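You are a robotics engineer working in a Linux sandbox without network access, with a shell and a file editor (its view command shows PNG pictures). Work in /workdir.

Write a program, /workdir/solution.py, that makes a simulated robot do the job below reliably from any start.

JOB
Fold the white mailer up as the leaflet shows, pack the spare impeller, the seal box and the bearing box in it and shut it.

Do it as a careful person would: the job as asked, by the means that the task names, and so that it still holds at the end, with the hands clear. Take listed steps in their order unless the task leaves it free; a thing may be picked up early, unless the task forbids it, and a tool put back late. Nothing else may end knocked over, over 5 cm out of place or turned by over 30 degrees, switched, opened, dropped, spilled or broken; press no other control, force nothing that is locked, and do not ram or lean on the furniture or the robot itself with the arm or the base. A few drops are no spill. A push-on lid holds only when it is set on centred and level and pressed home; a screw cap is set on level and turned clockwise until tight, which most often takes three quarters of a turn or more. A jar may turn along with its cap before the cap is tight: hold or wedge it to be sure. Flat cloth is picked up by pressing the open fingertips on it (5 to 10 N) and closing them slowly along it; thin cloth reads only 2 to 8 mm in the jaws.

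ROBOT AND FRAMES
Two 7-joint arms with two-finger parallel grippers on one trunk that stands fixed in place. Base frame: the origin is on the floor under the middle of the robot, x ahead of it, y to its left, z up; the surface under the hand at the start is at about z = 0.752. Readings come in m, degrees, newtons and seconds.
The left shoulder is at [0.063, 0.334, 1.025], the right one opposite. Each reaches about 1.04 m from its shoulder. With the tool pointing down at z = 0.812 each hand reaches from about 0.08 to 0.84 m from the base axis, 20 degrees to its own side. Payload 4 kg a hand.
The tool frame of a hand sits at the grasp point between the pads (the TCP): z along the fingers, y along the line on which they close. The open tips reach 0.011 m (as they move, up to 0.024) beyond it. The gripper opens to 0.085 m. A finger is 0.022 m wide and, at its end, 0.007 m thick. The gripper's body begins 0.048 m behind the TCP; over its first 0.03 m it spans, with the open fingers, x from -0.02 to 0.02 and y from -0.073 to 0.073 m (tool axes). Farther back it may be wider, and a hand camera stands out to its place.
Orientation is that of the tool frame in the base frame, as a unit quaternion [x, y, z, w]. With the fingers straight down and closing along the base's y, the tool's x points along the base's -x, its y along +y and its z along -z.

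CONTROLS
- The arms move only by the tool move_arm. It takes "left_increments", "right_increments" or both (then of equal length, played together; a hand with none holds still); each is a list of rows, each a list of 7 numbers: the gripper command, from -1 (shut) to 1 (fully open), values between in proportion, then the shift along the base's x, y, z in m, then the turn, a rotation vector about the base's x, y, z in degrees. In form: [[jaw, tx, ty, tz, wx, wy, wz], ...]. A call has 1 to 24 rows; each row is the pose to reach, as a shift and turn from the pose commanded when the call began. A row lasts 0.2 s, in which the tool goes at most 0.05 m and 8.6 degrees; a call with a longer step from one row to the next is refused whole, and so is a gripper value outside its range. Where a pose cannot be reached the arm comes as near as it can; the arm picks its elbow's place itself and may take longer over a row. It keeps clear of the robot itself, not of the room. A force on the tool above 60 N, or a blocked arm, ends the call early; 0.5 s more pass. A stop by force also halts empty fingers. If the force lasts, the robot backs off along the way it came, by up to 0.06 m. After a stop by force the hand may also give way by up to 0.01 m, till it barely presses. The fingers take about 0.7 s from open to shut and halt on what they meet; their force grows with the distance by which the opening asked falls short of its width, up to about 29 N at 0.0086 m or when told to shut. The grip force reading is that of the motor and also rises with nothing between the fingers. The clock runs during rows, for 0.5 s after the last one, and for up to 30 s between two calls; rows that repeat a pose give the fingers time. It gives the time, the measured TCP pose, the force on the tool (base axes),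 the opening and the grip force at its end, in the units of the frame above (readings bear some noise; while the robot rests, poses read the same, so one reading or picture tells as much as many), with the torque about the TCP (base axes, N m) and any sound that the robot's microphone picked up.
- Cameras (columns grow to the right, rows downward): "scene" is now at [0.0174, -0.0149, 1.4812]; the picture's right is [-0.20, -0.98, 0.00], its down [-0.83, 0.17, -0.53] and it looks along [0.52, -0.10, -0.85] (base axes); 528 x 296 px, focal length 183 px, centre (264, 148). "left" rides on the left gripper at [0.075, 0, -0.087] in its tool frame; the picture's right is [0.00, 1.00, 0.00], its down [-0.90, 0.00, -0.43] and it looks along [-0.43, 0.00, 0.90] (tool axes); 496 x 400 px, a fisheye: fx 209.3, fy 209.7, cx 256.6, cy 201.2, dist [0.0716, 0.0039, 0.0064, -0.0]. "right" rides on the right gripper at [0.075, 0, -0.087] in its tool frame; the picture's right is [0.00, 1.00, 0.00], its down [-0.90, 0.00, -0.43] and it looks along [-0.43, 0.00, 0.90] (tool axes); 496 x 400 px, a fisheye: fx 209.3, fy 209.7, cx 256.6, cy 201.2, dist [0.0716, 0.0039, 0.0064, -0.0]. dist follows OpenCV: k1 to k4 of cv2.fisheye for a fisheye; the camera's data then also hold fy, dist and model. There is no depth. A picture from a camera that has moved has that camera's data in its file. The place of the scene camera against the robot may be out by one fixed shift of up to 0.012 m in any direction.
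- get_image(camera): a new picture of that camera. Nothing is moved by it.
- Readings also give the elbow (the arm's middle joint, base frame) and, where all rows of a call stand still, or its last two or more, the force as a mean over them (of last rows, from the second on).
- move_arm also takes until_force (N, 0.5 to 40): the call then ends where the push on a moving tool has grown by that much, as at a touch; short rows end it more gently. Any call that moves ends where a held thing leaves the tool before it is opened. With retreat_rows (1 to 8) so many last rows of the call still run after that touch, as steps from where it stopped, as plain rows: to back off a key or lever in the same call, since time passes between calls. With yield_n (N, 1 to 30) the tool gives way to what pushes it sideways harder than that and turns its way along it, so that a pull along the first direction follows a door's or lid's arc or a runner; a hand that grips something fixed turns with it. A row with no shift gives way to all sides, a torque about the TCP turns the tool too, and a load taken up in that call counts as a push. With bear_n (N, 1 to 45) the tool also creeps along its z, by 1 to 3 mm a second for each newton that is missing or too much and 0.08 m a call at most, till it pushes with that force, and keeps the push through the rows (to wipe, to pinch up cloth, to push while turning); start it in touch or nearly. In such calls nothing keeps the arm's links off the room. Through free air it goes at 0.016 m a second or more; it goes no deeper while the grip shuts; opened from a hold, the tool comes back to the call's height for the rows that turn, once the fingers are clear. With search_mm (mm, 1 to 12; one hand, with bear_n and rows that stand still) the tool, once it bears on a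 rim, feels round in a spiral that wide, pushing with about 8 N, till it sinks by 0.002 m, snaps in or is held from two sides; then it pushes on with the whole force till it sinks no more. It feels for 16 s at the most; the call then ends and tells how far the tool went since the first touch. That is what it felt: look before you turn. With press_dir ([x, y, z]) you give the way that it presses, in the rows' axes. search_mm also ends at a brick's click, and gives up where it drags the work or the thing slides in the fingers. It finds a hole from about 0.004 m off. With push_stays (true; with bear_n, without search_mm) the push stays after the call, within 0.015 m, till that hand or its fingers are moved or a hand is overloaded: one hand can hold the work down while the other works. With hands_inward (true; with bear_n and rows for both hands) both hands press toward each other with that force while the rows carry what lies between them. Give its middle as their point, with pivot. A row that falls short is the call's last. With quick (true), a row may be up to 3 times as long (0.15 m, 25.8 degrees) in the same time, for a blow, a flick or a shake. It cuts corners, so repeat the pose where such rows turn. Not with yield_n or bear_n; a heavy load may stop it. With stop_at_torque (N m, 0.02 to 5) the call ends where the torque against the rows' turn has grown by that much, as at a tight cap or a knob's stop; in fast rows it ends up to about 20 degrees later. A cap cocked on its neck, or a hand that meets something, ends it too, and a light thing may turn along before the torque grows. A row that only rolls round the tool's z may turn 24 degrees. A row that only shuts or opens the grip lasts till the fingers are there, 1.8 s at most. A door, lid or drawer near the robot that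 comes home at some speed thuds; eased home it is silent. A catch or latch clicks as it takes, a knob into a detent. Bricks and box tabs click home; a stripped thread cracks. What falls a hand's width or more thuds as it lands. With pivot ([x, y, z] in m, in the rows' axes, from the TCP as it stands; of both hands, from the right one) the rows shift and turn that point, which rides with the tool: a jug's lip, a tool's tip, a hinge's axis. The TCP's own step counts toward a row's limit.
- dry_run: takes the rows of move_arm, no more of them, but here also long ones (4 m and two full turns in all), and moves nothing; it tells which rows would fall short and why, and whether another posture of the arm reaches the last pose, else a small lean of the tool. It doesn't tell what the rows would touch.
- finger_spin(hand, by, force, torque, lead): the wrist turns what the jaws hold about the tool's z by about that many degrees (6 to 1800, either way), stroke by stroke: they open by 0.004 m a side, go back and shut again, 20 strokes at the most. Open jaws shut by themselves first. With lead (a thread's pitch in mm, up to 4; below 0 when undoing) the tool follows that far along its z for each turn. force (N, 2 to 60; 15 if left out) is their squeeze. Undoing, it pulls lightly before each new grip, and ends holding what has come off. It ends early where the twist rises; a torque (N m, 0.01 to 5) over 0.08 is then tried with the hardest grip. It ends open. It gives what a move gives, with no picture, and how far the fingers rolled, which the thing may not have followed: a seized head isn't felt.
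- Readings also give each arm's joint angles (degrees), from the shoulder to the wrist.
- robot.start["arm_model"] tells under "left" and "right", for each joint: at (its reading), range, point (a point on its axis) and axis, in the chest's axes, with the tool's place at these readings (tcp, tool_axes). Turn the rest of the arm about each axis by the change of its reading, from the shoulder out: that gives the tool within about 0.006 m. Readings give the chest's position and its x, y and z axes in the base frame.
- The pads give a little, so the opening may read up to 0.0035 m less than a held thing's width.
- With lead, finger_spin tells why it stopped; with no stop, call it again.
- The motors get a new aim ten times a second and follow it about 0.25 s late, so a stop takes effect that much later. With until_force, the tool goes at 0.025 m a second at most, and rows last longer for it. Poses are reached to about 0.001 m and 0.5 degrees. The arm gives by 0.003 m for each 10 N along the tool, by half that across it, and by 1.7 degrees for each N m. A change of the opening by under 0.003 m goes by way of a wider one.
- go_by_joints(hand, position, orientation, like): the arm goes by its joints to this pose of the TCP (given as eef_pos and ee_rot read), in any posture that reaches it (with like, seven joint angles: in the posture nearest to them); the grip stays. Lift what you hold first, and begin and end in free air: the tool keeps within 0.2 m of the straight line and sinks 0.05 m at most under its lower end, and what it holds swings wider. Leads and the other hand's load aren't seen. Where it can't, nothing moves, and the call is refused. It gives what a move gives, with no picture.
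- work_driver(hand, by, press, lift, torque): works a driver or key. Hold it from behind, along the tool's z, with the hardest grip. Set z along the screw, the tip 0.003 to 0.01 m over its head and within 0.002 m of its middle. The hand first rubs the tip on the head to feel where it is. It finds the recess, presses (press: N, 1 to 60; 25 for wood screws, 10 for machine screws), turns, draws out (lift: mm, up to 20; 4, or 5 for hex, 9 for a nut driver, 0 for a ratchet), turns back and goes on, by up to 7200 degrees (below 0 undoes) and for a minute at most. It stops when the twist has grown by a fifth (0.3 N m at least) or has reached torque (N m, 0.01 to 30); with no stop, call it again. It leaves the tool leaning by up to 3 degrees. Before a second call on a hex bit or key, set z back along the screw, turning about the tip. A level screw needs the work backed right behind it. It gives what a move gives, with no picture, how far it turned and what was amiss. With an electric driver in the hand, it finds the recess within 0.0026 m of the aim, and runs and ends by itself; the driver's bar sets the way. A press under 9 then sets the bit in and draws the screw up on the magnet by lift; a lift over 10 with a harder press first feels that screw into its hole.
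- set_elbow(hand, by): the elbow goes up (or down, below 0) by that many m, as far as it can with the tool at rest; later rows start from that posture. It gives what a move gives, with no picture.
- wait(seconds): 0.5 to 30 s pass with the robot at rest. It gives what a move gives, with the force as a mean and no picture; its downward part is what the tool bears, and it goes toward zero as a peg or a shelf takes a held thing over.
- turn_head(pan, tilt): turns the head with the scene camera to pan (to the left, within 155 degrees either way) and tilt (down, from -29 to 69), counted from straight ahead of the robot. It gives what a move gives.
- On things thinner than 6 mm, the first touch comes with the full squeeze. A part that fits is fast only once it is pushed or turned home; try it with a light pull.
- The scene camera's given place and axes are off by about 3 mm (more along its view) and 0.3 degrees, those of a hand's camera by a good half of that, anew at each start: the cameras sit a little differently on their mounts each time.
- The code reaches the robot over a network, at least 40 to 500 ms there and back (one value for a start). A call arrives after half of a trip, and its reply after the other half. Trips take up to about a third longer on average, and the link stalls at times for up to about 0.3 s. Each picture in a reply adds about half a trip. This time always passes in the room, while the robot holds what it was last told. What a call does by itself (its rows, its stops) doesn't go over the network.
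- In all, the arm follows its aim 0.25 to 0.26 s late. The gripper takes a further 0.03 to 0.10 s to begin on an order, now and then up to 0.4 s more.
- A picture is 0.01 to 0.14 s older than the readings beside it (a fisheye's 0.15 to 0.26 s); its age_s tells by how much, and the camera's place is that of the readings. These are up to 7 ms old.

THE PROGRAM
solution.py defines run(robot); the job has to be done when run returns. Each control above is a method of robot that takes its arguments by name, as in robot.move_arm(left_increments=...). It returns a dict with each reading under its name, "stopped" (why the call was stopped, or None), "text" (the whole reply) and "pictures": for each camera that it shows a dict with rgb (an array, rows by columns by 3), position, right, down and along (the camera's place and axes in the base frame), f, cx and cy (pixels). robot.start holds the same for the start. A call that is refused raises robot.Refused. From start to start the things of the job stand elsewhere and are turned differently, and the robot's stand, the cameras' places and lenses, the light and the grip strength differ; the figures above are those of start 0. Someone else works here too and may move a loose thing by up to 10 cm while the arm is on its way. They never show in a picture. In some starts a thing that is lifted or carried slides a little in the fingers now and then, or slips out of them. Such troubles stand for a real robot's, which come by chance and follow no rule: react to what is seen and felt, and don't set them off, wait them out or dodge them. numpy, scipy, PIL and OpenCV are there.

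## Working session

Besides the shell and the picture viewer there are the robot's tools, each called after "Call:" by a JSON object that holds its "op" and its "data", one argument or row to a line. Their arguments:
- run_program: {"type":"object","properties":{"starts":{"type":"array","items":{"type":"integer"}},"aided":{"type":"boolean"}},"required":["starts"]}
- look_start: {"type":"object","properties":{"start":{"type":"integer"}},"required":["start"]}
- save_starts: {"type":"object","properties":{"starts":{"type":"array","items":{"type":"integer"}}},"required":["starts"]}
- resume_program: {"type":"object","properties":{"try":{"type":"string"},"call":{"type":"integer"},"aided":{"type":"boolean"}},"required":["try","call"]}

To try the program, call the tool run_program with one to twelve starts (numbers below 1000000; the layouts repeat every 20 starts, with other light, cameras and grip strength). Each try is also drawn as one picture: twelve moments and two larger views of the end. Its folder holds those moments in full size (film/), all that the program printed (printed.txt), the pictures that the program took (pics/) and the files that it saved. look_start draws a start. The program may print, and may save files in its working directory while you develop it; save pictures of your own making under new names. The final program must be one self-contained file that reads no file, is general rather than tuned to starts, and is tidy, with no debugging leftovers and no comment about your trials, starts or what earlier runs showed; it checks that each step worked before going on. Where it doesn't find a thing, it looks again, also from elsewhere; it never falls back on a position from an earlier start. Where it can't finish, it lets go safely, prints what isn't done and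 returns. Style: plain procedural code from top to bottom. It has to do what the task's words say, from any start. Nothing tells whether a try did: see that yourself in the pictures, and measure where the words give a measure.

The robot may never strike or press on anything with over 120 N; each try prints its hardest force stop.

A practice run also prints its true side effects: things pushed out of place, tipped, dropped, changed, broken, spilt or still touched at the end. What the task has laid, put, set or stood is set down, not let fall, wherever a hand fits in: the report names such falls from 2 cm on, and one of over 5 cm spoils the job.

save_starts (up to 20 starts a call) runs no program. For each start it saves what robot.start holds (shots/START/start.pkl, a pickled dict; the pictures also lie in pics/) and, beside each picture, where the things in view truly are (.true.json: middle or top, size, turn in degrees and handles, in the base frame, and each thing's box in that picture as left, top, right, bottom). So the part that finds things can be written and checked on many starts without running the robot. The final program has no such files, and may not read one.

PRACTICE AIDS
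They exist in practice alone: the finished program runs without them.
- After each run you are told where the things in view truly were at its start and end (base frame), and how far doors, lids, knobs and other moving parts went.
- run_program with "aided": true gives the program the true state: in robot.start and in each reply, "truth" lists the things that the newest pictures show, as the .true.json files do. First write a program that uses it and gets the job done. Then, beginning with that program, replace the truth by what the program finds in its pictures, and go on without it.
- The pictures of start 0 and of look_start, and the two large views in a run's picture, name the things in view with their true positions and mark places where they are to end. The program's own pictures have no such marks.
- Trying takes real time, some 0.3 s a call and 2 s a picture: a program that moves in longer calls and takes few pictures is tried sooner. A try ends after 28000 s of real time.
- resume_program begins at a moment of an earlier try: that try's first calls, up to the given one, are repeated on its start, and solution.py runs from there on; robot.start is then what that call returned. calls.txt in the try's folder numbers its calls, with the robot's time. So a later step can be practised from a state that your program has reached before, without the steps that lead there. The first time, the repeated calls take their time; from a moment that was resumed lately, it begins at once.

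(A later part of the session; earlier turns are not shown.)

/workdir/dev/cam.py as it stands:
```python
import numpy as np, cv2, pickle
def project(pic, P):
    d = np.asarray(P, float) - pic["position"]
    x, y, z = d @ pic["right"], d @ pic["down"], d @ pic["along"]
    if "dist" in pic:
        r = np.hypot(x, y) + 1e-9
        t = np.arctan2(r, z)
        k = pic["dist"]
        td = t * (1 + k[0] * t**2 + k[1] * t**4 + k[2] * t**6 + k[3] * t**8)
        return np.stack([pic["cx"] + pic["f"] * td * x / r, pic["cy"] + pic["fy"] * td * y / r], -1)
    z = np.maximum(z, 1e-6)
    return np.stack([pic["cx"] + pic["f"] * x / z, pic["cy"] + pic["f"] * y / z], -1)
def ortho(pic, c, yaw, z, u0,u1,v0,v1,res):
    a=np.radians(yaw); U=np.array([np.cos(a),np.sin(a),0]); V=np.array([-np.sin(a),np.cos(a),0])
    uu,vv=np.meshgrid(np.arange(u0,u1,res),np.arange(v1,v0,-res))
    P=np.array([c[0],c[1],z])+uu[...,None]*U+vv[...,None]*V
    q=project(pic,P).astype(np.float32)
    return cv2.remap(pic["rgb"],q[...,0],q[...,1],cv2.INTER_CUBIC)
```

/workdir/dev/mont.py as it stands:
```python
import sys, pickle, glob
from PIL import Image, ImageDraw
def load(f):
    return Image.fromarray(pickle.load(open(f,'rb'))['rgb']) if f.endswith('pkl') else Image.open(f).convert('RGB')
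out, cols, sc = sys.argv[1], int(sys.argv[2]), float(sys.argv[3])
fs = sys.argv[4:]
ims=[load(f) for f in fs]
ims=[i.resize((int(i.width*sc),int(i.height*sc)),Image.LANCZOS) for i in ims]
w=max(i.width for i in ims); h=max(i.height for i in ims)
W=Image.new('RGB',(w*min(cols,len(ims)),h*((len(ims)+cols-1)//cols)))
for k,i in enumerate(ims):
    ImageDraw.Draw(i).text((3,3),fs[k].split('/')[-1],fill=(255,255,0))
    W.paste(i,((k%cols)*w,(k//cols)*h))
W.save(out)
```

View /tmp/m.png

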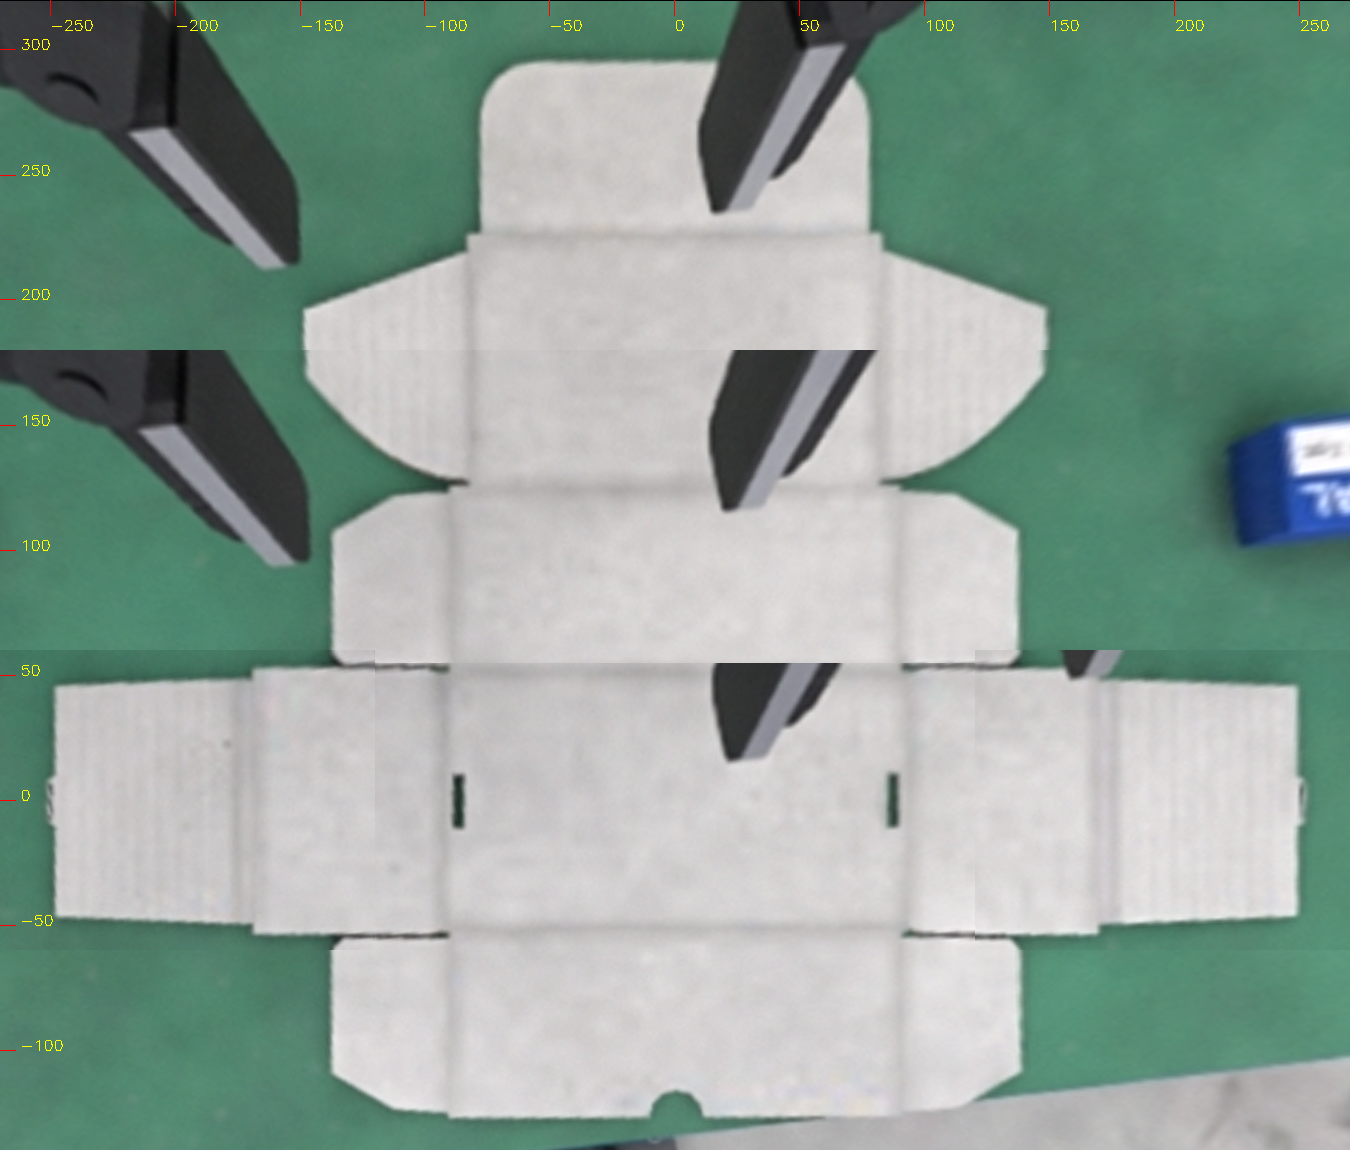

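```bash
pip list 2>/dev/null | head -40; which gcc g++ cc; cd /workdir/dev && cat > lib0.py <<'EOF'
import numpy as np, cv2, pickle, json
from scipy.spatial.transform import Rotation as Rot, Slerp
np.set_printoptions(precision=1, suppress=True, linewidth=160)
HANDS = ("left", "right")
S = {}
DOWN = Rot.from_quat([0, 1, 0, 0])
Rx = lambda a: Rot.from_euler("x", a, degrees=True)
Ry = lambda a: Rot.from_euler("y", a, degrees=True)
Rz = lambda a: Rot.from_euler("z", a, degrees=True)

def begin(robot):
    S["robot"] = robot
    S["r"] = robot.start
    S["n"] = 0
    S["T"] = {}
    for h in HANDS:
        S[h] = dict(p=np.array(robot.start[h + "_eef_pos"], float), R=Rot.from_quat(robot.start[h + "_ee_rot"]),
                    g=float(np.clip(robot.start[h + "_finger_gap"] / 0.0425 - 1, -1, 1)))
    note(robot.start)

def note(r):
    S["T"] = {t["name"].replace("white mailer ", ""): t for t in (r.get("truth") or [])}

def setbox(c, yaw):
    S["c"] = np.array([c[0], c[1], 0.752]); S["B"] = Rz(yaw)

def W(p):
    return S["c"] + S["B"].apply(np.array(p, float) / 1000)

def Binv(p):
    return S["B"].inv().apply(np.array(p) - S["c"]) * 1000

def ori(z, y):
    """tool orientation from its z and y axes in the box frame"""
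    z = np.array(z, float); z /= np.linalg.norm(z)
    y = np.array(y, float); y -= z * (y @ z); y /= np.linalg.norm(y)
    return S["B"] * Rot.from_matrix(np.c_[np.cross(y, z), y, z])

def tiplen(g):
    gap = (g + 1) * 42.5
    return (np.sqrt(66.6**2 - (12.3 + gap / 2) ** 2) - 37.6) / 27.85 * 13 + 11

def tip(p, R, g=-1, off=(0, 0, 0)):
    """pose that puts the middle of the finger tips (+off, tool axes, mm) at p (box frame, mm)"""
    return (W(p) - R.apply(np.array(off) + [0, 0, tiplen(g)]) / 1000, R, g)

def rep(tag=""):
    r = S["r"]
    s = "%-14s t=%.1f" % (tag, r["t"])
    for h in HANDS:
        R = Rot.from_quat(r[h + "_ee_rot"])
        g = r[h + "_finger_gap"] / 0.0425 - 1
        p = Binv(np.array(r[h + "_eef_pos"]) + R.apply([0, 0, tiplen(g) / 1000]))
        e = (np.array(r[h + "_eef_pos"]) - S[h]["p"]) * 1000
        s += " %s%s e%.1f F%s g%.1f" % (h[0].upper(), p, np.linalg.norm(e), S["B"].inv().apply(r[h + "_ft_force"]), r[h + "_finger_gap"] * 1000)
    print(s)
    T = S["T"]
    if T:
        m = T.get("white mailer")
        print("      ", (Binv(m["centre"]), m["yaw"], m["tilt"]) if m else "", " ".join("%s=%.0f" % ("".join(w[0] for w in n.split()) if n != "lid" else n, t["now"]) for n, t in sorted(T.items()) if "now" in t))

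def snap(cam, name=None):
    r = S["robot"].get_image(camera=cam)
    p = r["pictures"][cam]
    S["n"] += 1
    note(r)
    pickle.dump(dict(p, truth=r.get("truth"), r={k: v for k, v in S["r"].items() if k not in ("pictures", "truth")}), open("%03d_%s_%s.pkl" % (S["n"], name or "", cam), "wb"))
    return p

def seg(a, b, n):
    rv = (b[1] * a[1].inv()).as_rotvec()
    return [(a[0] + (np.array(b[0]) - a[0]) * k / n, Rot.from_rotvec(rv * k / n) * a[1], b[2]) for k in range(1, n + 1)]

def go(**kw):
    """left=(p,R,g) or a list of them, right likewise"""
    v = kw.pop("v", 0.045); w = kw.pop("w", 8.0); hold = kw.pop("hold", 0)
    tg = {h: kw.pop(h) for h in HANDS if h in kw}
    tg = {h: t if isinstance(t, list) else [t] for h, t in tg.items()}
    m = max(len(t) for t in tg.values())
    cur = {h: (S[h]["p"], S[h]["R"], S[h]["g"]) for h in tg}
    path = {h: [] for h in tg}
    for i in range(m):
        nx = {h: t[min(i, len(t) - 1)] for h, t in tg.items()}
        n = 1
        for h in tg:
            n = max(n, int(np.ceil(np.linalg.norm(nx[h][0] - cur[h][0]) / v)), int(np.ceil(np.degrees((nx[h][1] * cur[h][1].inv()).magnitude()) / w)))
        for h in tg:
            path[h] += seg(cur[h], nx[h], n)
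            cur[h] = path[h][-1]
    for h in tg:
        path[h] += [path[h][-1]] * hold
    return play(path, **kw)

def play(path, **kw):
    n = len(next(iter(path.values())))
    for i in range(0, n, 24):
        a = {}
        for h, L in path.items():
            a[h + "_increments"] = [[float(g)] + [float(x) for x in p - S[h]["p"]] + [float(x) for x in np.degrees((R * S[h]["R"].inv()).as_rotvec())] for p, R, g in L[i:i + 24]]
        r = S["robot"].move_arm(**a, **kw)
        S["r"] = r
        note(r)
        extra = [l for l in r["text"].split("\n") if not l.startswith(("t:", "left", "right", "chest", "head"))]
        if extra: print("   TEXT", extra)
        for h, L in path.items():
            p, R, g = L[i:i + 24][-1]
            S[h] = dict(p=np.array(p), R=R, g=g)
            if r["stopped"] or np.linalg.norm(p - r[h + "_eef_pos"]) > 0.008:
                print("   resync", h, (np.array(r[h + "_eef_pos"]) - p) * 1000, r[h + "_joint angles"])
                S[h] = dict(p=np.array(r[h + "_eef_pos"]), R=Rot.from_quat(r[h + "_ee_rot"]), g=g)
        if r["stopped"]:
            print("   STOP", r["stopped"]); break
    return r

def truebox():
    m = S["T"]["white mailer"]
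    ax = [t for n, t in S["T"].items() if n in ("back wall", "lid")]
    setbox(m["centre"], m["yaw"])
EOF
cat > e2.py <<'EOF'
def run(robot):
    begin(robot)
    setbox([.416,-.087], -96.6)
    # the left camera looks at the right gripper
    go(right=(np.array([0.55,-0.12,0.95]), DOWN, 1), left=(np.array([0.45,0.2,1.0]), DOWN, 1))
    Rl = Rx(-85)*Rz(90)*DOWN
    go(left=(np.array([0.5,0.15,1.0]), Rl, 1))
    print(S["r"]["text"])
    for a in (0, 90):
        for g in (1, 0, -1):
            go(right=(np.array([0.55,-0.12,0.95]), Rz(a)*DOWN, g), hold=5)
            snap("left", "grip%d_%d" % (a, g))
            rep()
    snap("scene")
    snap("right")
EOF
cat lib0.py e2.py > ../solution.py
```

```text
which: no gcc in (/usr/local/sbin:/usr/local/bin:/usr/sbin:/usr/bin:/sbin:/bin)
which: no g++ in (/usr/local/sbin:/usr/local/bin:/usr/sbin:/usr/bin:/sbin:/bin)
which: no cc in (/usr/local/sbin:/usr/local/bin:/usr/sbin:/usr/bin:/sbin:/bin)
```

Call:
{"op": "run_program", "data": {
  "starts": [0],
  "aided": true
}}

```text
start 0: the program ran to its end; ended at 26 s after 16 calls; force stops 0; side effects: none; picture: runs/003_start0/film.png
truly, at the start (base frame, m): white mailer middle [0.416, -0.087, 0.753], turned -97.0 degrees; spare impeller middle [0.565, 0.207, 0.76], turned -132.0 degrees; white mailer inside top [0.42, -0.088, 0.755], turned -97.0 degrees; seal box middle [0.512, -0.355, 0.76], turned 89.0 degrees; bearing box middle [0.373, -0.45, 0.76], turned 63.0 degrees; white mailer left front ear middle [0.342, 0.035, 0.753], turned to -0.0 degrees (shut 90.0, open 0.0); white mailer left outer wall middle [0.431, 0.043, 0.753], turned to -0.0 degrees (shut 90.0, open 0.0); white mailer left wall top middle [0.435, 0.084, 0.753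], turned to 0.0 degrees (shut 90.0, open 0.0); white mailer left inner wall middle [0.44, 0.123, 0.753], turned to 0.0 degrees (shut 90.0, open 0.0); white mailer front wall middle [0.328, -0.077, 0.753], turned to -0.0 degrees (shut 90.0, open 0.0); white mailer right inner wall middle [0.392, -0.297, 0.753], turned to 0.0 degrees (shut 90.0, open 0.0); white mailer left back ear middle [0.516, 0.015, 0.753], turned to 0.0 degrees (shut 90.0, open 0.0); white mailer right wall top middle [0.396, -0.258, 0.753], turned to 0.0 degrees (shut 90.0, open 0.0); white mailer right outer wall middle [0.401, -0.217, 0.753], turned to -0.0 degrees (shut 90.0, open 0.0); white mailer right back ear middle [0.49, -0.209, 0.753], turned to 0.0 degrees (shut 90.0, open 0.0); white mailer back wall middle [0.504, -0.097, 0.753], turned to -0.0 degrees (shut 90.0, open 0.0)
truly, at the end (base frame, m): white mailer middle [0.416, -0.087, 0.753], turned -97.0 degrees; spare impeller middle [0.565, 0.207, 0.76], turned -132.0 degrees; white mailer inside top [0.42, -0.088, 0.755], turned -97.0 degrees; seal box middle [0.512, -0.355, 0.76], turned 89.0 degrees; bearing box middle [0.373, -0.45, 0.76], turned 63.0 degrees; white mailer lid middle [0.591, -0.107, 0.753], turned to -0.0 degrees (shut 90.0, open 0.0); white mailer back wall middle [0.504, -0.097, 0.753], turned to -0.0 degrees (shut 90.0, open 0.0); white mailer right lid wing middle [0.577, -0.216, 0.753], turned to 0.0 degrees (shut 90.0, open 0.0); white mailer right back ear middle [0.49, -0.209, 0.753], turned to 0.0 degrees (shut 90.0, open 0.0); white mailer tuck flap middle [0.674, -0.117, 0.753], turned to -0.0 degrees (shut 90.0, open 0.0); white mailer left lid wing middle [0.602, 0.002, 0.753], turned to 0.0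 degrees (shut 90.0, open 0.0); white mailer left back ear middle [0.516, 0.015, 0.753], turned to 0.0 degrees (shut 90.0, open 0.0); white mailer left inner wall middle [0.44, 0.123, 0.753], turned to 0.0 degrees (shut 90.0, open 0.0); white mailer left wall top middle [0.435, 0.084, 0.753], turned to 0.0 degrees (shut 90.0, open 0.0); white mailer right outer wall middle [0.401, -0.217, 0.753], turned to -0.0 degrees (shut 90.0, open 0.0); white mailer left outer wall middle [0.431, 0.043, 0.753], turned to -0.0 degrees (shut 90.0, open 0.0)
truly, parts that move: white mailer left front ear turns from 90 (shut) to 0 (open) degrees: -0 at the start, -0 to -0 on the way, -0 at the end; white mailer left outer wall turns from 90 (shut) to 0 (open) degrees: -0 at the start, -0 to -0 on the way, -0 at the end; white mailer left wall top turns from 90 (shut) to 0 (open) degrees: 0 at the start, 0 to 0 on the way, 0 at the end; white mailer left inner wall turns from 90 (shut) to 0 (open) degrees: 0 at the start, 0 to 0 on the way, 0 at the end; white mailer front wall turns from 90 (shut) to 0 (open) degrees: -0 at the start, -0 to -0 on the way, -0 at the end; white mailer right inner wall turns from 90 (shut) to 0 (open) degrees: 0 at the start, 0 to 0 on the way, 0 at the end; white mailer left back ear turns from 90 (shut) to 0 (open) degrees: 0 at the start, 0 to 0 on the way, 0 at the end; white mailer right wall top turns from 90 (shut) to 0 (open) degrees: 0 at the start, 0 to 0 on the way, 0 at the end
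t: 6.6
left_eef_pos: [0.5006, 0.1487, 0.9998]
left_ee_rot: [-0.521, 0.523, -0.477, -0.477]
left_ft_force: [-0.3, -0.2, -0.4]
left_wrist_torque: [-0.05, 0.03, -0.02]
left_finger_gap: 0.0852
left_gripper_force: 0.1
left_joint angles: [-17.1, 48.1, -1.4, 104.3, -72.7, 91.9, 153.3]
left_elbow: [0.3564, 0.4281, 1.3048]
right_eef_pos: [0.5505, -0.1222, 0.9491]
right_ee_rot: [0.0, 1.0, 0.0, 0.001]
right_ft_force: [1.0, 0.3, 0.3]
right_wrist_torque: [0.02, 0.02, 0.0]
right_finger_gap: 0.0852
right_gripper_force: 0.1
right_joint angles: [167.9, -51.3, 109.4, 77.9, 47.9, 82.9, 123.8]
right_elbow: [0.3785, -0.3844, 1.2943]
left joints allow a turn about the tool's z of: [20.0, -330.0]
chest position: [0.0, 0.0, 1.0247]
chest axes: [[1.0, 0.0, 0.0], [0.0, 1.0, 0.0], [0.0, 0.0, 1.0]]
head pan, tilt: [-11.5, 58.3]
               t=9.4 L[-232.6   58.1  247.1] e1.7 F[-0.3  0.1 -0.5] g85.2 R[ 18.6 138.1 185.3] e2.4 F[-0.6 -0.6  0. ] g85.2
       (array([0., 0., 1.]), -97.0, 0) bw=-0 lbe=0 liw=0 llw=0 low=-0 lwt=0 lid=-0 rbe=0 rlw=0 row=-0 tf=-0
               t=12.3 L[-232.6   58.1  247.1] e1.7 F[0.  0.6 0.5] g85.2 R[ 18.6 138.1 176.1] e2.4 F[ 0.3 -0.9  0.8] g43.2
       (array([0., 0., 1.]), -97.0, 0) bw=-0 lbe=0 liw=0 llw=0 low=-0 lwt=0 lid=-0 rbe=0 rlw=0 row=-0 tf=-0
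               t=15.2 L[-232.6   58.1  247.1] e1.7 F[ 0.3 -0.6 -0.7] g85.2 R[ 18.6 138.1 172.4] e2.3 F[-0.2 -0.3 -0.3] g0.0
       (array([0., 0., 1.]), -97.0, 0) bw=-0 lbe=0 liw=0 llw=0 low=-0 lwt=0 lid=-0 rbe=0 rlw=0 row=-0 tf=-0
               t=18.7 L[-232.6   58.1  247.2] e1.7 F[ 0.  -0.4 -0.2] g85.2 R[ 16.8 135.5 187.1] e1.6 F[-1.9 -0.  -0.3] g84.6
       (array([0., 0., 1.]), -97.0, 0) bw=-0 lbe=0 liw=0 llw=0 low=-0 lwt=0 lid=-0 rbe=0 rlw=0 row=-0 tf=-0
               t=21.6 L[-232.6   58.1  247.1] e1.7 F[ 0.2 -0.6  0.9] g85.2 R[ 16.9 135.4 178.1] e1.7 F[ 0.3 -0.6 -0.4] g42.2
       (array([0., 0., 1.]), -97.0, 0) bw=-0 lbe=0 liw=0 llw=0 low=-0 lwt=0 lid=-0 rbe=0 rlw=0 row=-0 tf=-0
               t=24.4 L[-232.6   58.1  247.1] e1.7 F[0.5 0.1 0.1] g85.2 R[ 16.9 135.4 174.4] e1.7 F[-0.2  1.  -0.7] g0.0
       (array([0., 0., 1.]), -97.0, 0) bw=-0 lbe=0 liw=0 llw=0 low=-0 lwt=0 lid=-0 rbe=0 rlw=0 row=-0 tf=-0
```

```bash
cd /workdir; d=$(ls -d runs/* | tail -1); python3 dev/mont.py /tmp/m.png 3 1.1 $d/*.pkl
```

```text
(no output)
```

View /tmp/m.png

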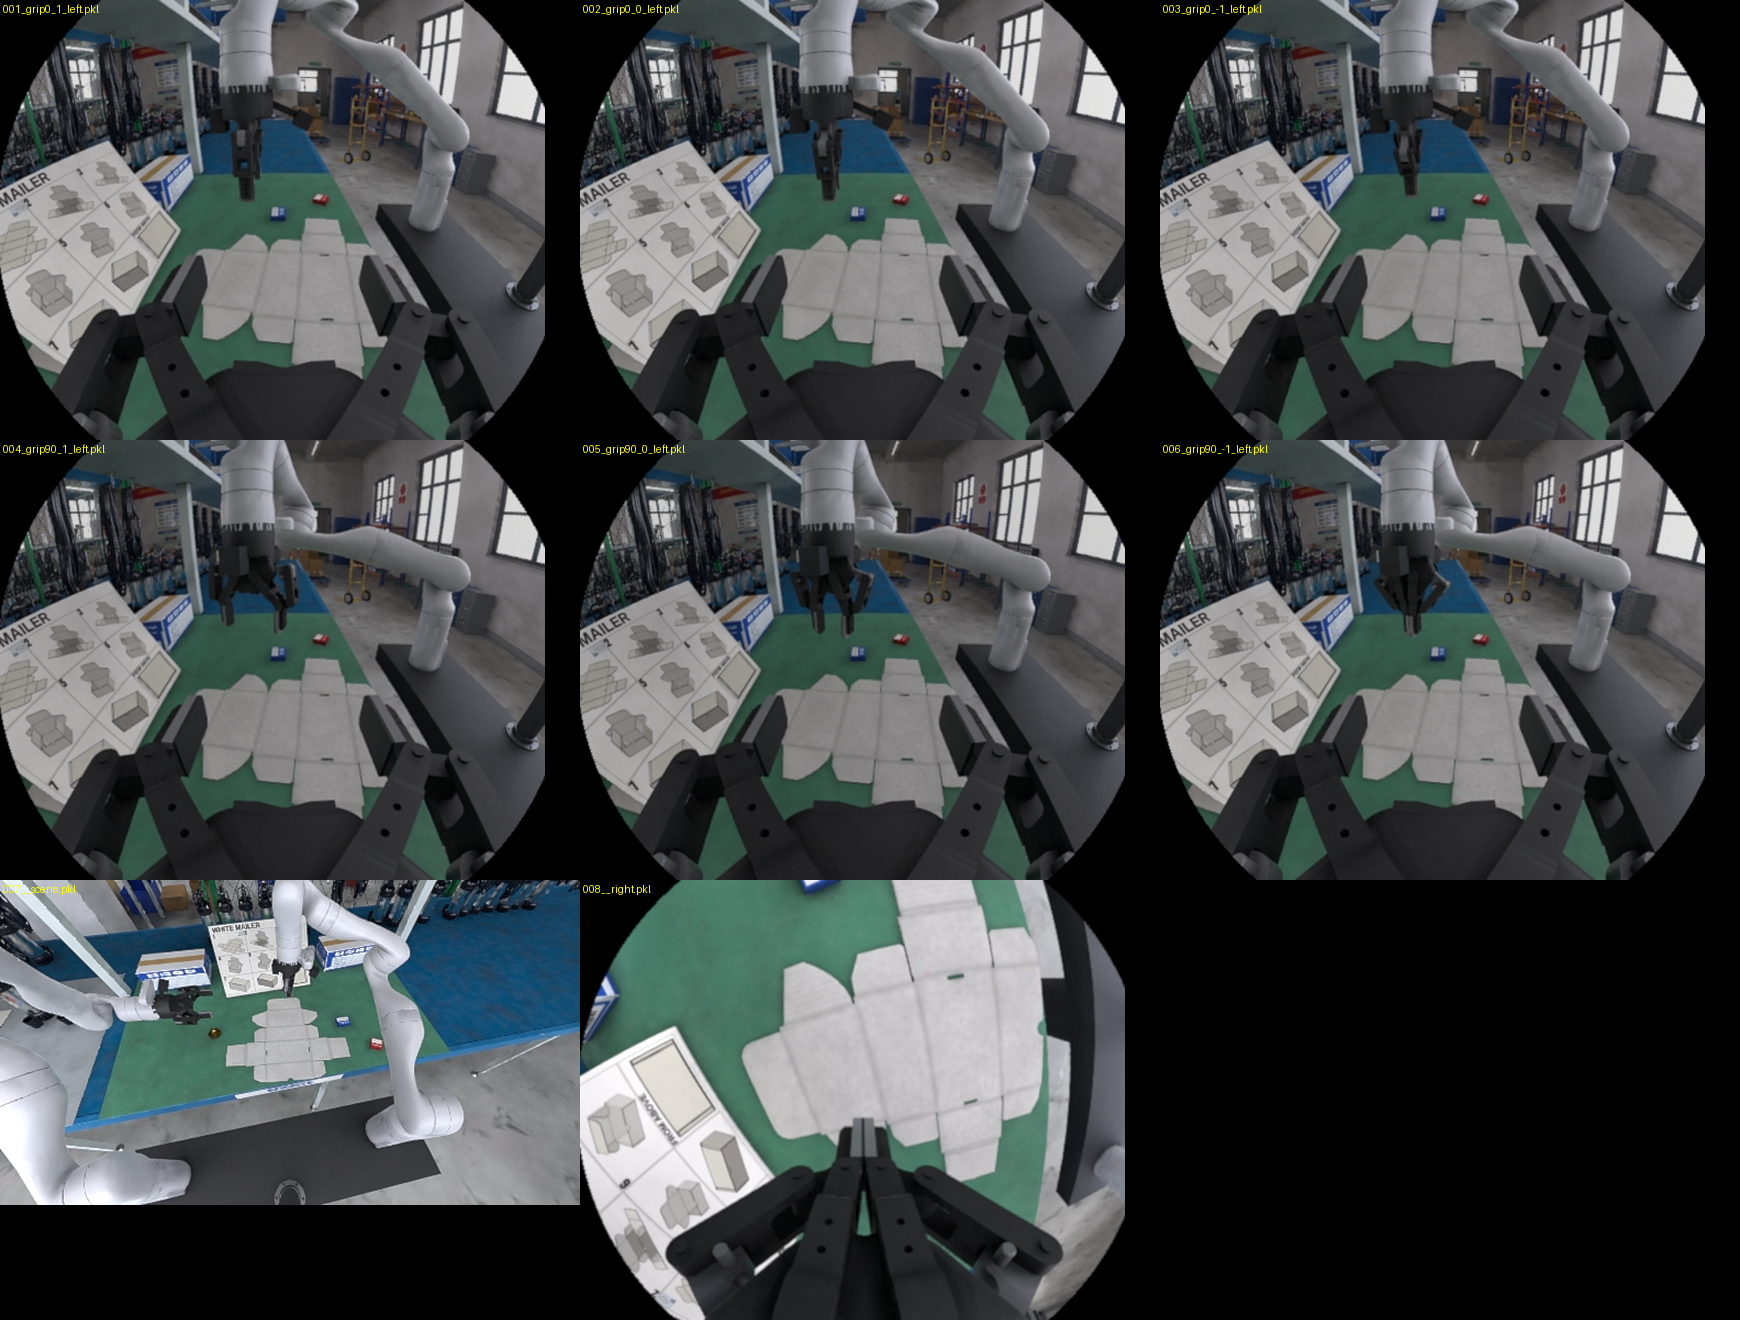

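```bash
cd /workdir; cat > /tmp/a.py <<'EOF'
import sys,glob; sys.path.insert(0,'/workdir/dev')
from cam import *
from scipy.spatial.transform import Rotation as Rot
outs=[]
for f,ax,ext in [('003',0,(-.06,.13)),('004',1,(-.09,.09)),('005',1,(-.09,.09)),('006',1,(-.09,.09))]:
    p=pickle.load(open(glob.glob(f'runs/003_start0/{f}*')[0],'rb'))
    R=Rot.from_quat(p['r']['right_ee_rot']).as_matrix(); o=np.array(p['r']['right_eef_pos'])
    res=0.0004
    aa,zz=np.meshgrid(np.arange(*ext,res),np.arange(-.25,.04,res))
    P=o+aa[...,None]*R[:,ax]+zz[...,None]*R[:,2]
    q=project(p,P).astype(np.float32)
    im=cv2.remap(p['rgb'],q[...,0],q[...,1],cv2.INTER_CUBIC)
    im=(255*(im/255.)**0.55).astype(np.uint8)
    for a in np.arange(-.08,.13,.02):
        for z in np.arange(-.24,.04,.02):
            cv2.circle(im,(int((a-ext[0])/res),int((z+.25)/res)),3 if abs(a)<1e-6 or abs(z)<1e-6 else 1,(255,0,0),-1)
    outs.append(im)
cv2.imwrite('/tmp/m.png',np.hstack(outs)[...,::-1])
EOF
python3 /tmp/a.py
```

```text
(no output)
```

View /tmp/m.png

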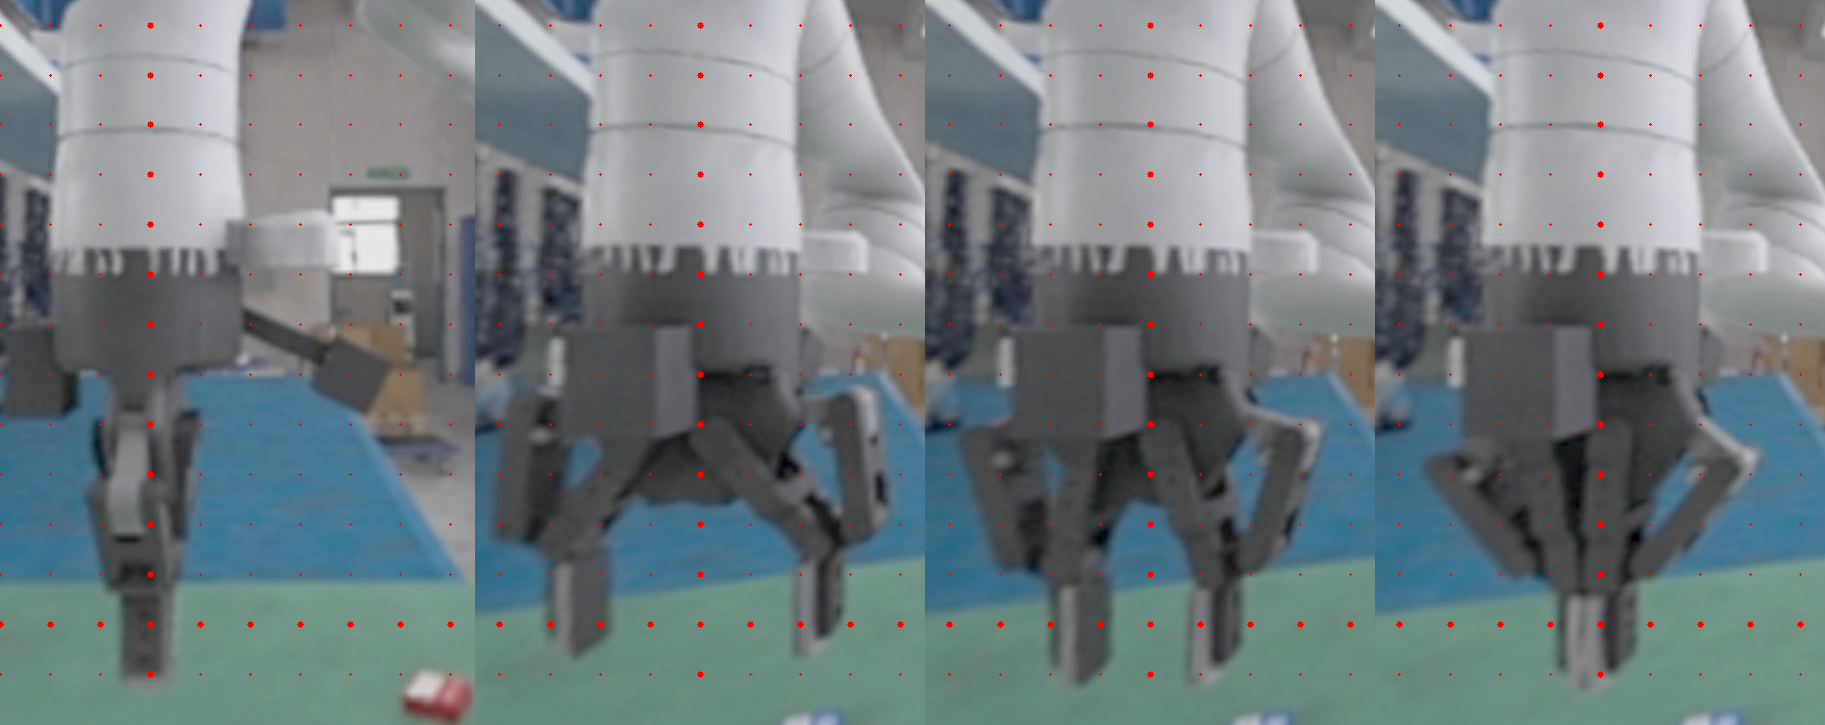

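```bash
cd /workdir/dev && python3 - <<'EOF'
s=open('lib0.py').read()
s=s.replace("return (np.sqrt(66.6**2 - (12.3 + gap / 2) ** 2) - 37.6) / 27.85 * 13 + 11","return (np.sqrt(57.1**2 - (gap / 2 - 5.0) ** 2) - 43) * 0.94 + 11")
s+='''
def low(p, R, g=-1, face=None):
    """pose that puts the lowest corner of the shut tips at p; face: tool x offset of the point"""
    M = (S["B"].inv() * R).as_matrix()
    oy = 7.0 * np.sign(M[2, 1]) * -1 if abs(M[2, 1]) > 0.02 else 0
    ox = face if face is not None else (-11.0 * np.sign(M[2, 0]) if abs(M[2, 0]) > 0.02 else 0)
    return tip(p, R, g, (ox, oy, 0))
sind = lambda a: np.sin(np.radians(a))
cosd = lambda a: np.cos(np.radians(a))
'''
open('lib0.py','w').write(s)
EOF
cat > e3.py <<'EOF'
def run(robot):
    begin(robot)
    setbox([.416,-.087], -96.6)
    RR = ori([-sind(30),0,-cosd(30)], [-1,0,0])
    RL = ori([sind(25),0,-cosd(25)], [-1,0,0])
    go(right=low([55,35,60],RR), left=low([-50,-132,60],RL,face=-11))
    snap("scene"); rep("above")
    go(right=low([55,35,8],RR), left=low([-50,-132,6],RL,face=-11)); rep("near")
    for z in (3,1,-1):
        go(right=low([55,35,z],RR), hold=2); rep("press %d"%z)
    for z in (2,1,0,-1,0.3):
        go(left=low([-50,-132,z],RL,face=-11), hold=2); rep("left %.1f"%z)
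    for v in (-128,-127,-126,-125,-124.5):
        go(left=low([-50,v,0.3],RL,face=-11), hold=2); rep("left v %.1f"%v)
    def at(th, pre=1.2):
        m = 2.5 + max(0, th-30)*0.25
        if th <= 90:
            return low([-50, -51.4-74.6*cosd(th)-1.5*sind(th)+pre, max(0.3,1.5+74.6*sind(th)-m)], RL, face=-11)
        return low([-50, -51.4-58*cosd(th)-1.5*sind(th)+pre, 1.5+58*sind(th)], RL, face=-11)
    th0 = 0
    for th in (4,8,15,25,40,60,75,90):
        go(left=[at(t) for t in np.linspace(th0,th,5)[1:]], hold=2); rep("th %d"%th); th0=th
    snap("scene"); snap("right")
    go(left=low([-50,-120,60],RL,face=-11), hold=2); rep("released")
    S["r"]=robot.wait(seconds=10); note(S["r"]); rep("waited")
    for th in (105,120,135):
        go(left=[at(t) for t in np.arange(90,th+1,5)], hold=2); rep("th %d"%th)
        go(left=[at(90),low([-50,-120,60],RL,face=-11)], hold=2); rep("released")
    S["r"]=robot.wait(seconds=30); note(S["r"]); rep("waited")
    snap("scene"); snap("right")
EOF
cat lib0.py e3.py > ../solution.py
```

```text
(no output)
```

Call:
{"op": "run_program", "data": {
  "starts": [0],
  "aided": true
}}

```text
start 0: the program ran to its end; ended at 98 s after 37 calls; force stops 0; side effects: kit mailer is still touched; picture: runs/004_start0/film.png
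truly, at the start (base frame, m): white mailer middle [0.416, -0.087, 0.753], turned -97.0 degrees; spare impeller middle [0.565, 0.207, 0.76], turned -132.0 degrees; white mailer inside top [0.42, -0.088, 0.755], turned -97.0 degrees; seal box middle [0.512, -0.355, 0.76], turned 89.0 degrees; bearing box middle [0.373, -0.45, 0.76], turned 63.0 degrees; white mailer left front ear middle [0.342, 0.035, 0.753], turned to -0.0 degrees (shut 90.0, open 0.0); white mailer left outer wall middle [0.431, 0.043, 0.753], turned to -0.0 degrees (shut 90.0, open 0.0); white mailer left wall top middle [0.435, 0.084, 0.753], turned to 0.0 degrees (shut 90.0, open 0.0); white mailer left inner wall middle [0.44, 0.123, 0.753], turned to 0.0 degrees (shut 90.0, open 0.0); white mailer front wall middle [0.328, -0.077, 0.753], turned to -0.0 degrees (shut 90.0, open 0.0); white mailer right inner wall middle [0.392, -0.297, 0.753], turned to 0.0 degrees (shut 90.0, open 0.0); white mailer left back ear middle [0.516, 0.015, 0.753], turned to 0.0 degrees (shut 90.0, open 0.0); white mailer right wall top middle [0.396, -0.258, 0.753], turned to 0.0 degrees (shut 90.0, open 0.0); white mailer right outer wall middle [0.401, -0.217, 0.753], turned to -0.0 degrees (shut 90.0, open 0.0); white mailer right back ear middle [0.49, -0.209, 0.753], turned to 0.0 degrees (shut 90.0, open 0.0); white mailer back wall middle [0.504, -0.097, 0.753], turned to -0.0 degrees (shut 90.0, open 0.0)
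truly, at the end (base frame, m): white mailer middle [0.417, -0.087, 0.753], turned -97.0 degrees; spare impeller middle [0.565, 0.207, 0.76], turned -132.0 degrees; white mailer inside top [0.421, -0.087, 0.755], turned -97.0 degrees; seal box middle [0.512, -0.355, 0.76], turned 89.0 degrees; bearing box middle [0.373, -0.45, 0.76], turned 63.0 degrees; white mailer right back ear middle [0.49, -0.209, 0.754], turned to 0.0 degrees (shut 90.0, open 0.0); white mailer right outer wall middle [0.401, -0.217, 0.754], turned to 0.0 degrees (shut 90.0, open 0.0); white mailer back wall middle [0.505, -0.098, 0.753], turned to 0.0 degrees (shut 90.0, open 0.0); white mailer front wall middle [0.329, -0.076, 0.754], turned to 0.7 degrees (shut 90.0, open 0.0); white mailer left front ear middle [0.344, 0.036, 0.754], turned to -0.0 degrees (shut 90.0, open 0.0); white mailer right wall top middle [0.396, -0.257, 0.754], turned to -0.0 degrees (shut 90.0, open 0.0); white mailer right front ear middle [0.316, -0.188, 0.754], turned to -0.0 degrees (shut 90.0, open 0.0); white mailer right lid wing middle [0.577, -0.217, 0.753], turned to 0.0 degrees (shut 90.0, open 0.0); white mailer lid middle [0.592, -0.108, 0.754], turned to -0.0 degrees (shut 90.0, open 0.0); white mailer right inner wall middle [0.391, -0.297, 0.754], turned to -0.0 degrees (shut 90.0, open 0.0); white mailer left outer wall middle [0.433, 0.043, 0.754], turned to 0.0 degrees (shut 90.0, open 0.0)
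truly, parts that move: white mailer left front ear turns from 90 (shut) to 0 (open) degrees: -0 at the start, -0 to -0 on the way, -0 at the end; white mailer left outer wall turns from 90 (shut) to 0 (open) degrees: -0 at the start, -0 to -0 on the way, 0 at the end; white mailer left wall top turns from 90 (shut) to 0 (open) degrees: 0 at the start, 0 to 0 on the way, -0 at the end; white mailer left inner wall turns from 90 (shut) to 0 (open) degrees: 0 at the start, 0 to 0 on the way, 0 at the end; white mailer front wall turns from 90 (shut) to 0 (open) degrees: -0 at the start, -0 to 3.8 on the way, 0.7 at the end; white mailer right inner wall turns from 90 (shut) to 0 (open) degrees: 0 at the start, 0 to 0 on the way, -0 at the end; white mailer left back ear turns from 90 (shut) to 0 (open) degrees: 0 at the start, 0 to 0 on the way, 0 at the end; white mailer right wall top turns from 90 (shut) to 0 (open) degrees: 0 at the start, 0 to 0 on the way, -0 at the end
6.5 L[-43.9 -81.8  61.5] e1.3 F[-0.1 -0.5  0.2] g0.0 R[48.7 35.7  4.2] e1.8 F[0.5 0.4 5.7] g0.0
       (array([-0.1,  1. ,  1. ]), -97.0, 0) bw=0 fw=1 lfe=-0 low=0 lid=-0 rbe=0 rfe=0 riw=-0 rlw=0 row=0 rwt=-0
th 90          t=38.5 L[-43.1 -63.   61.5] e0.6 F[ 0.2 -0.2  0.9] g0.0 R[48.7 35.7  4.2] e1.8 F[1.  0.6 6.6] g0.0
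       (array([-0.1,  1. ,  1. ]), -97.0, 0) bw=0 fw=1 lfe=-0 low=0 lid=-0 rbe=0 rfe=0 riw=-0 rlw=0 row=0 rwt=-0
released       t=41.0 L[ -44.6 -131.1   63.2] e1.0 F[-0.  -0.7  0.6] g0.0 R[48.6 35.7  4.2] e1.8 F[0.4 1.1 6.1] g0.0
       (array([-0.1,  1. ,  1. ]), -97.0, 0) bw=0 fw=1 lfe=-0 low=0 lid=-0 rbe=0 rfe=0 riw=-0 rlw=0 row=0 rwt=-0
waited         t=52.0 L[ -44.5 -130.9   63.2] e0.9 F[ 0.2 -0.4 -0.4] g0.0 R[48.6 35.7  4.2] e1.8 F[0.3 0.3 5.4] g0.0
       (array([-0.1,  1. ,  1. ]), -97.0, 0) bw=0 fw=1 lfe=-0 low=0 lid=-0 rbe=0 rfe=0 riw=-0 rlw=0 row=0 rwt=-0
th 105         t=54.2 L[-44.4 -48.3  60.5] e1.0 F[ 0.2  0.9 -1. ] g0.0 R[48.6 35.7  4.2] e1.8 F[0.5 0.2 6.1] g0.0
       (array([-0.1,  1. ,  1. ]), -97.0, 0) bw=0 fw=1 lfe=-0 low=0 lwt=-0 lid=-0 rbe=0 rfe=0 rlw=0 row=0 rwt=-0
released       t=56.0 L[ -43.4 -131.3   63. ] e0.4 F[-0.4 -0.4 -0.2] g0.0 R[48.6 35.7  4.2] e1.8 F[0.8 0.1 6.8] g0.0
       (array([-0.1,  1. ,  1. ]), -97.0, 0) bw=0 fw=1 lfe=-0 low=0 lid=-0 rbe=0 rfe=0 riw=-0 rlw=0 row=0 rwt=-0
th 120         t=58.8 L[-43.3 -33.8  54.3] e0.6 F[0.4 0.1 0.6] g0.0 R[48.6 35.7  4.2] e1.8 F[0.3 0.2 6.5] g0.0
       (array([-0.1,  1. ,  1. ]), -97.0, 0) bw=0 fw=1 lfe=-0 low=0 lwt=-0 lid=-0 rbe=0 rfe=0 rlw=0 row=0 rwt=-0
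released       t=60.6 L[ -43.9 -131.    63. ] e0.3 F[-0.1 -0.2 -1. ] g0.0 R[48.6 35.7  4.2] e1.8 F[-0.   0.1  6.3] g0.0
       (array([-0.1,  1. ,  1. ]), -97.0, 0) bw=0 fw=1 lfe=-0 low=0 lid=-0 rbe=0 rfe=0 riw=-0 rlw=0 row=0 rwt=-0
th 135         t=64.0 L[-42.8 -21.5  45.9] e1.0 F[-0.   0.2 -0.7] g0.0 R[48.6 35.7  4.2] e1.8 F[0.3 0.8 5.9] g0.0
       (array([-0.1,  1. ,  1. ]), -97.0, 0) bw=0 fw=1 lbe=0 lfe=-0 low=0 lwt=-0 rbe=0 rfe=0 rlw=0 row=0 rwt=-0
released       t=65.8 L[ -44.4 -131.2   61. ] e2.1 F[ 0.3 -0.5 -0.3] g0.0 R[48.6 35.7  4.2] e1.8 F[ 0.5 -0.2  5.4] g0.0
       (array([-0.1,  1. ,  1. ]), -97.0, 0) bw=0 fw=1 lfe=-0 low=0 lid=-0 rbe=0 rfe=0 riw=-0 rlw=0 row=0 rwt=-0
waited         t=96.6 L[ -44.4 -131.1   60.9] e2.2 F[0.4 0.2 0.7] g0.0 R[48.5 35.6  4.2] e1.8 F[-0.1  0.2  5.6] g0.0
       (array([-0.1,  1. ,  1. ]), -97.0, 0) bw=0 fw=1 lfe=-0 low=0 lid=-0 rbe=0 rfe=-0 riw=-0 rlw=0 row=0 rwt=-0
```

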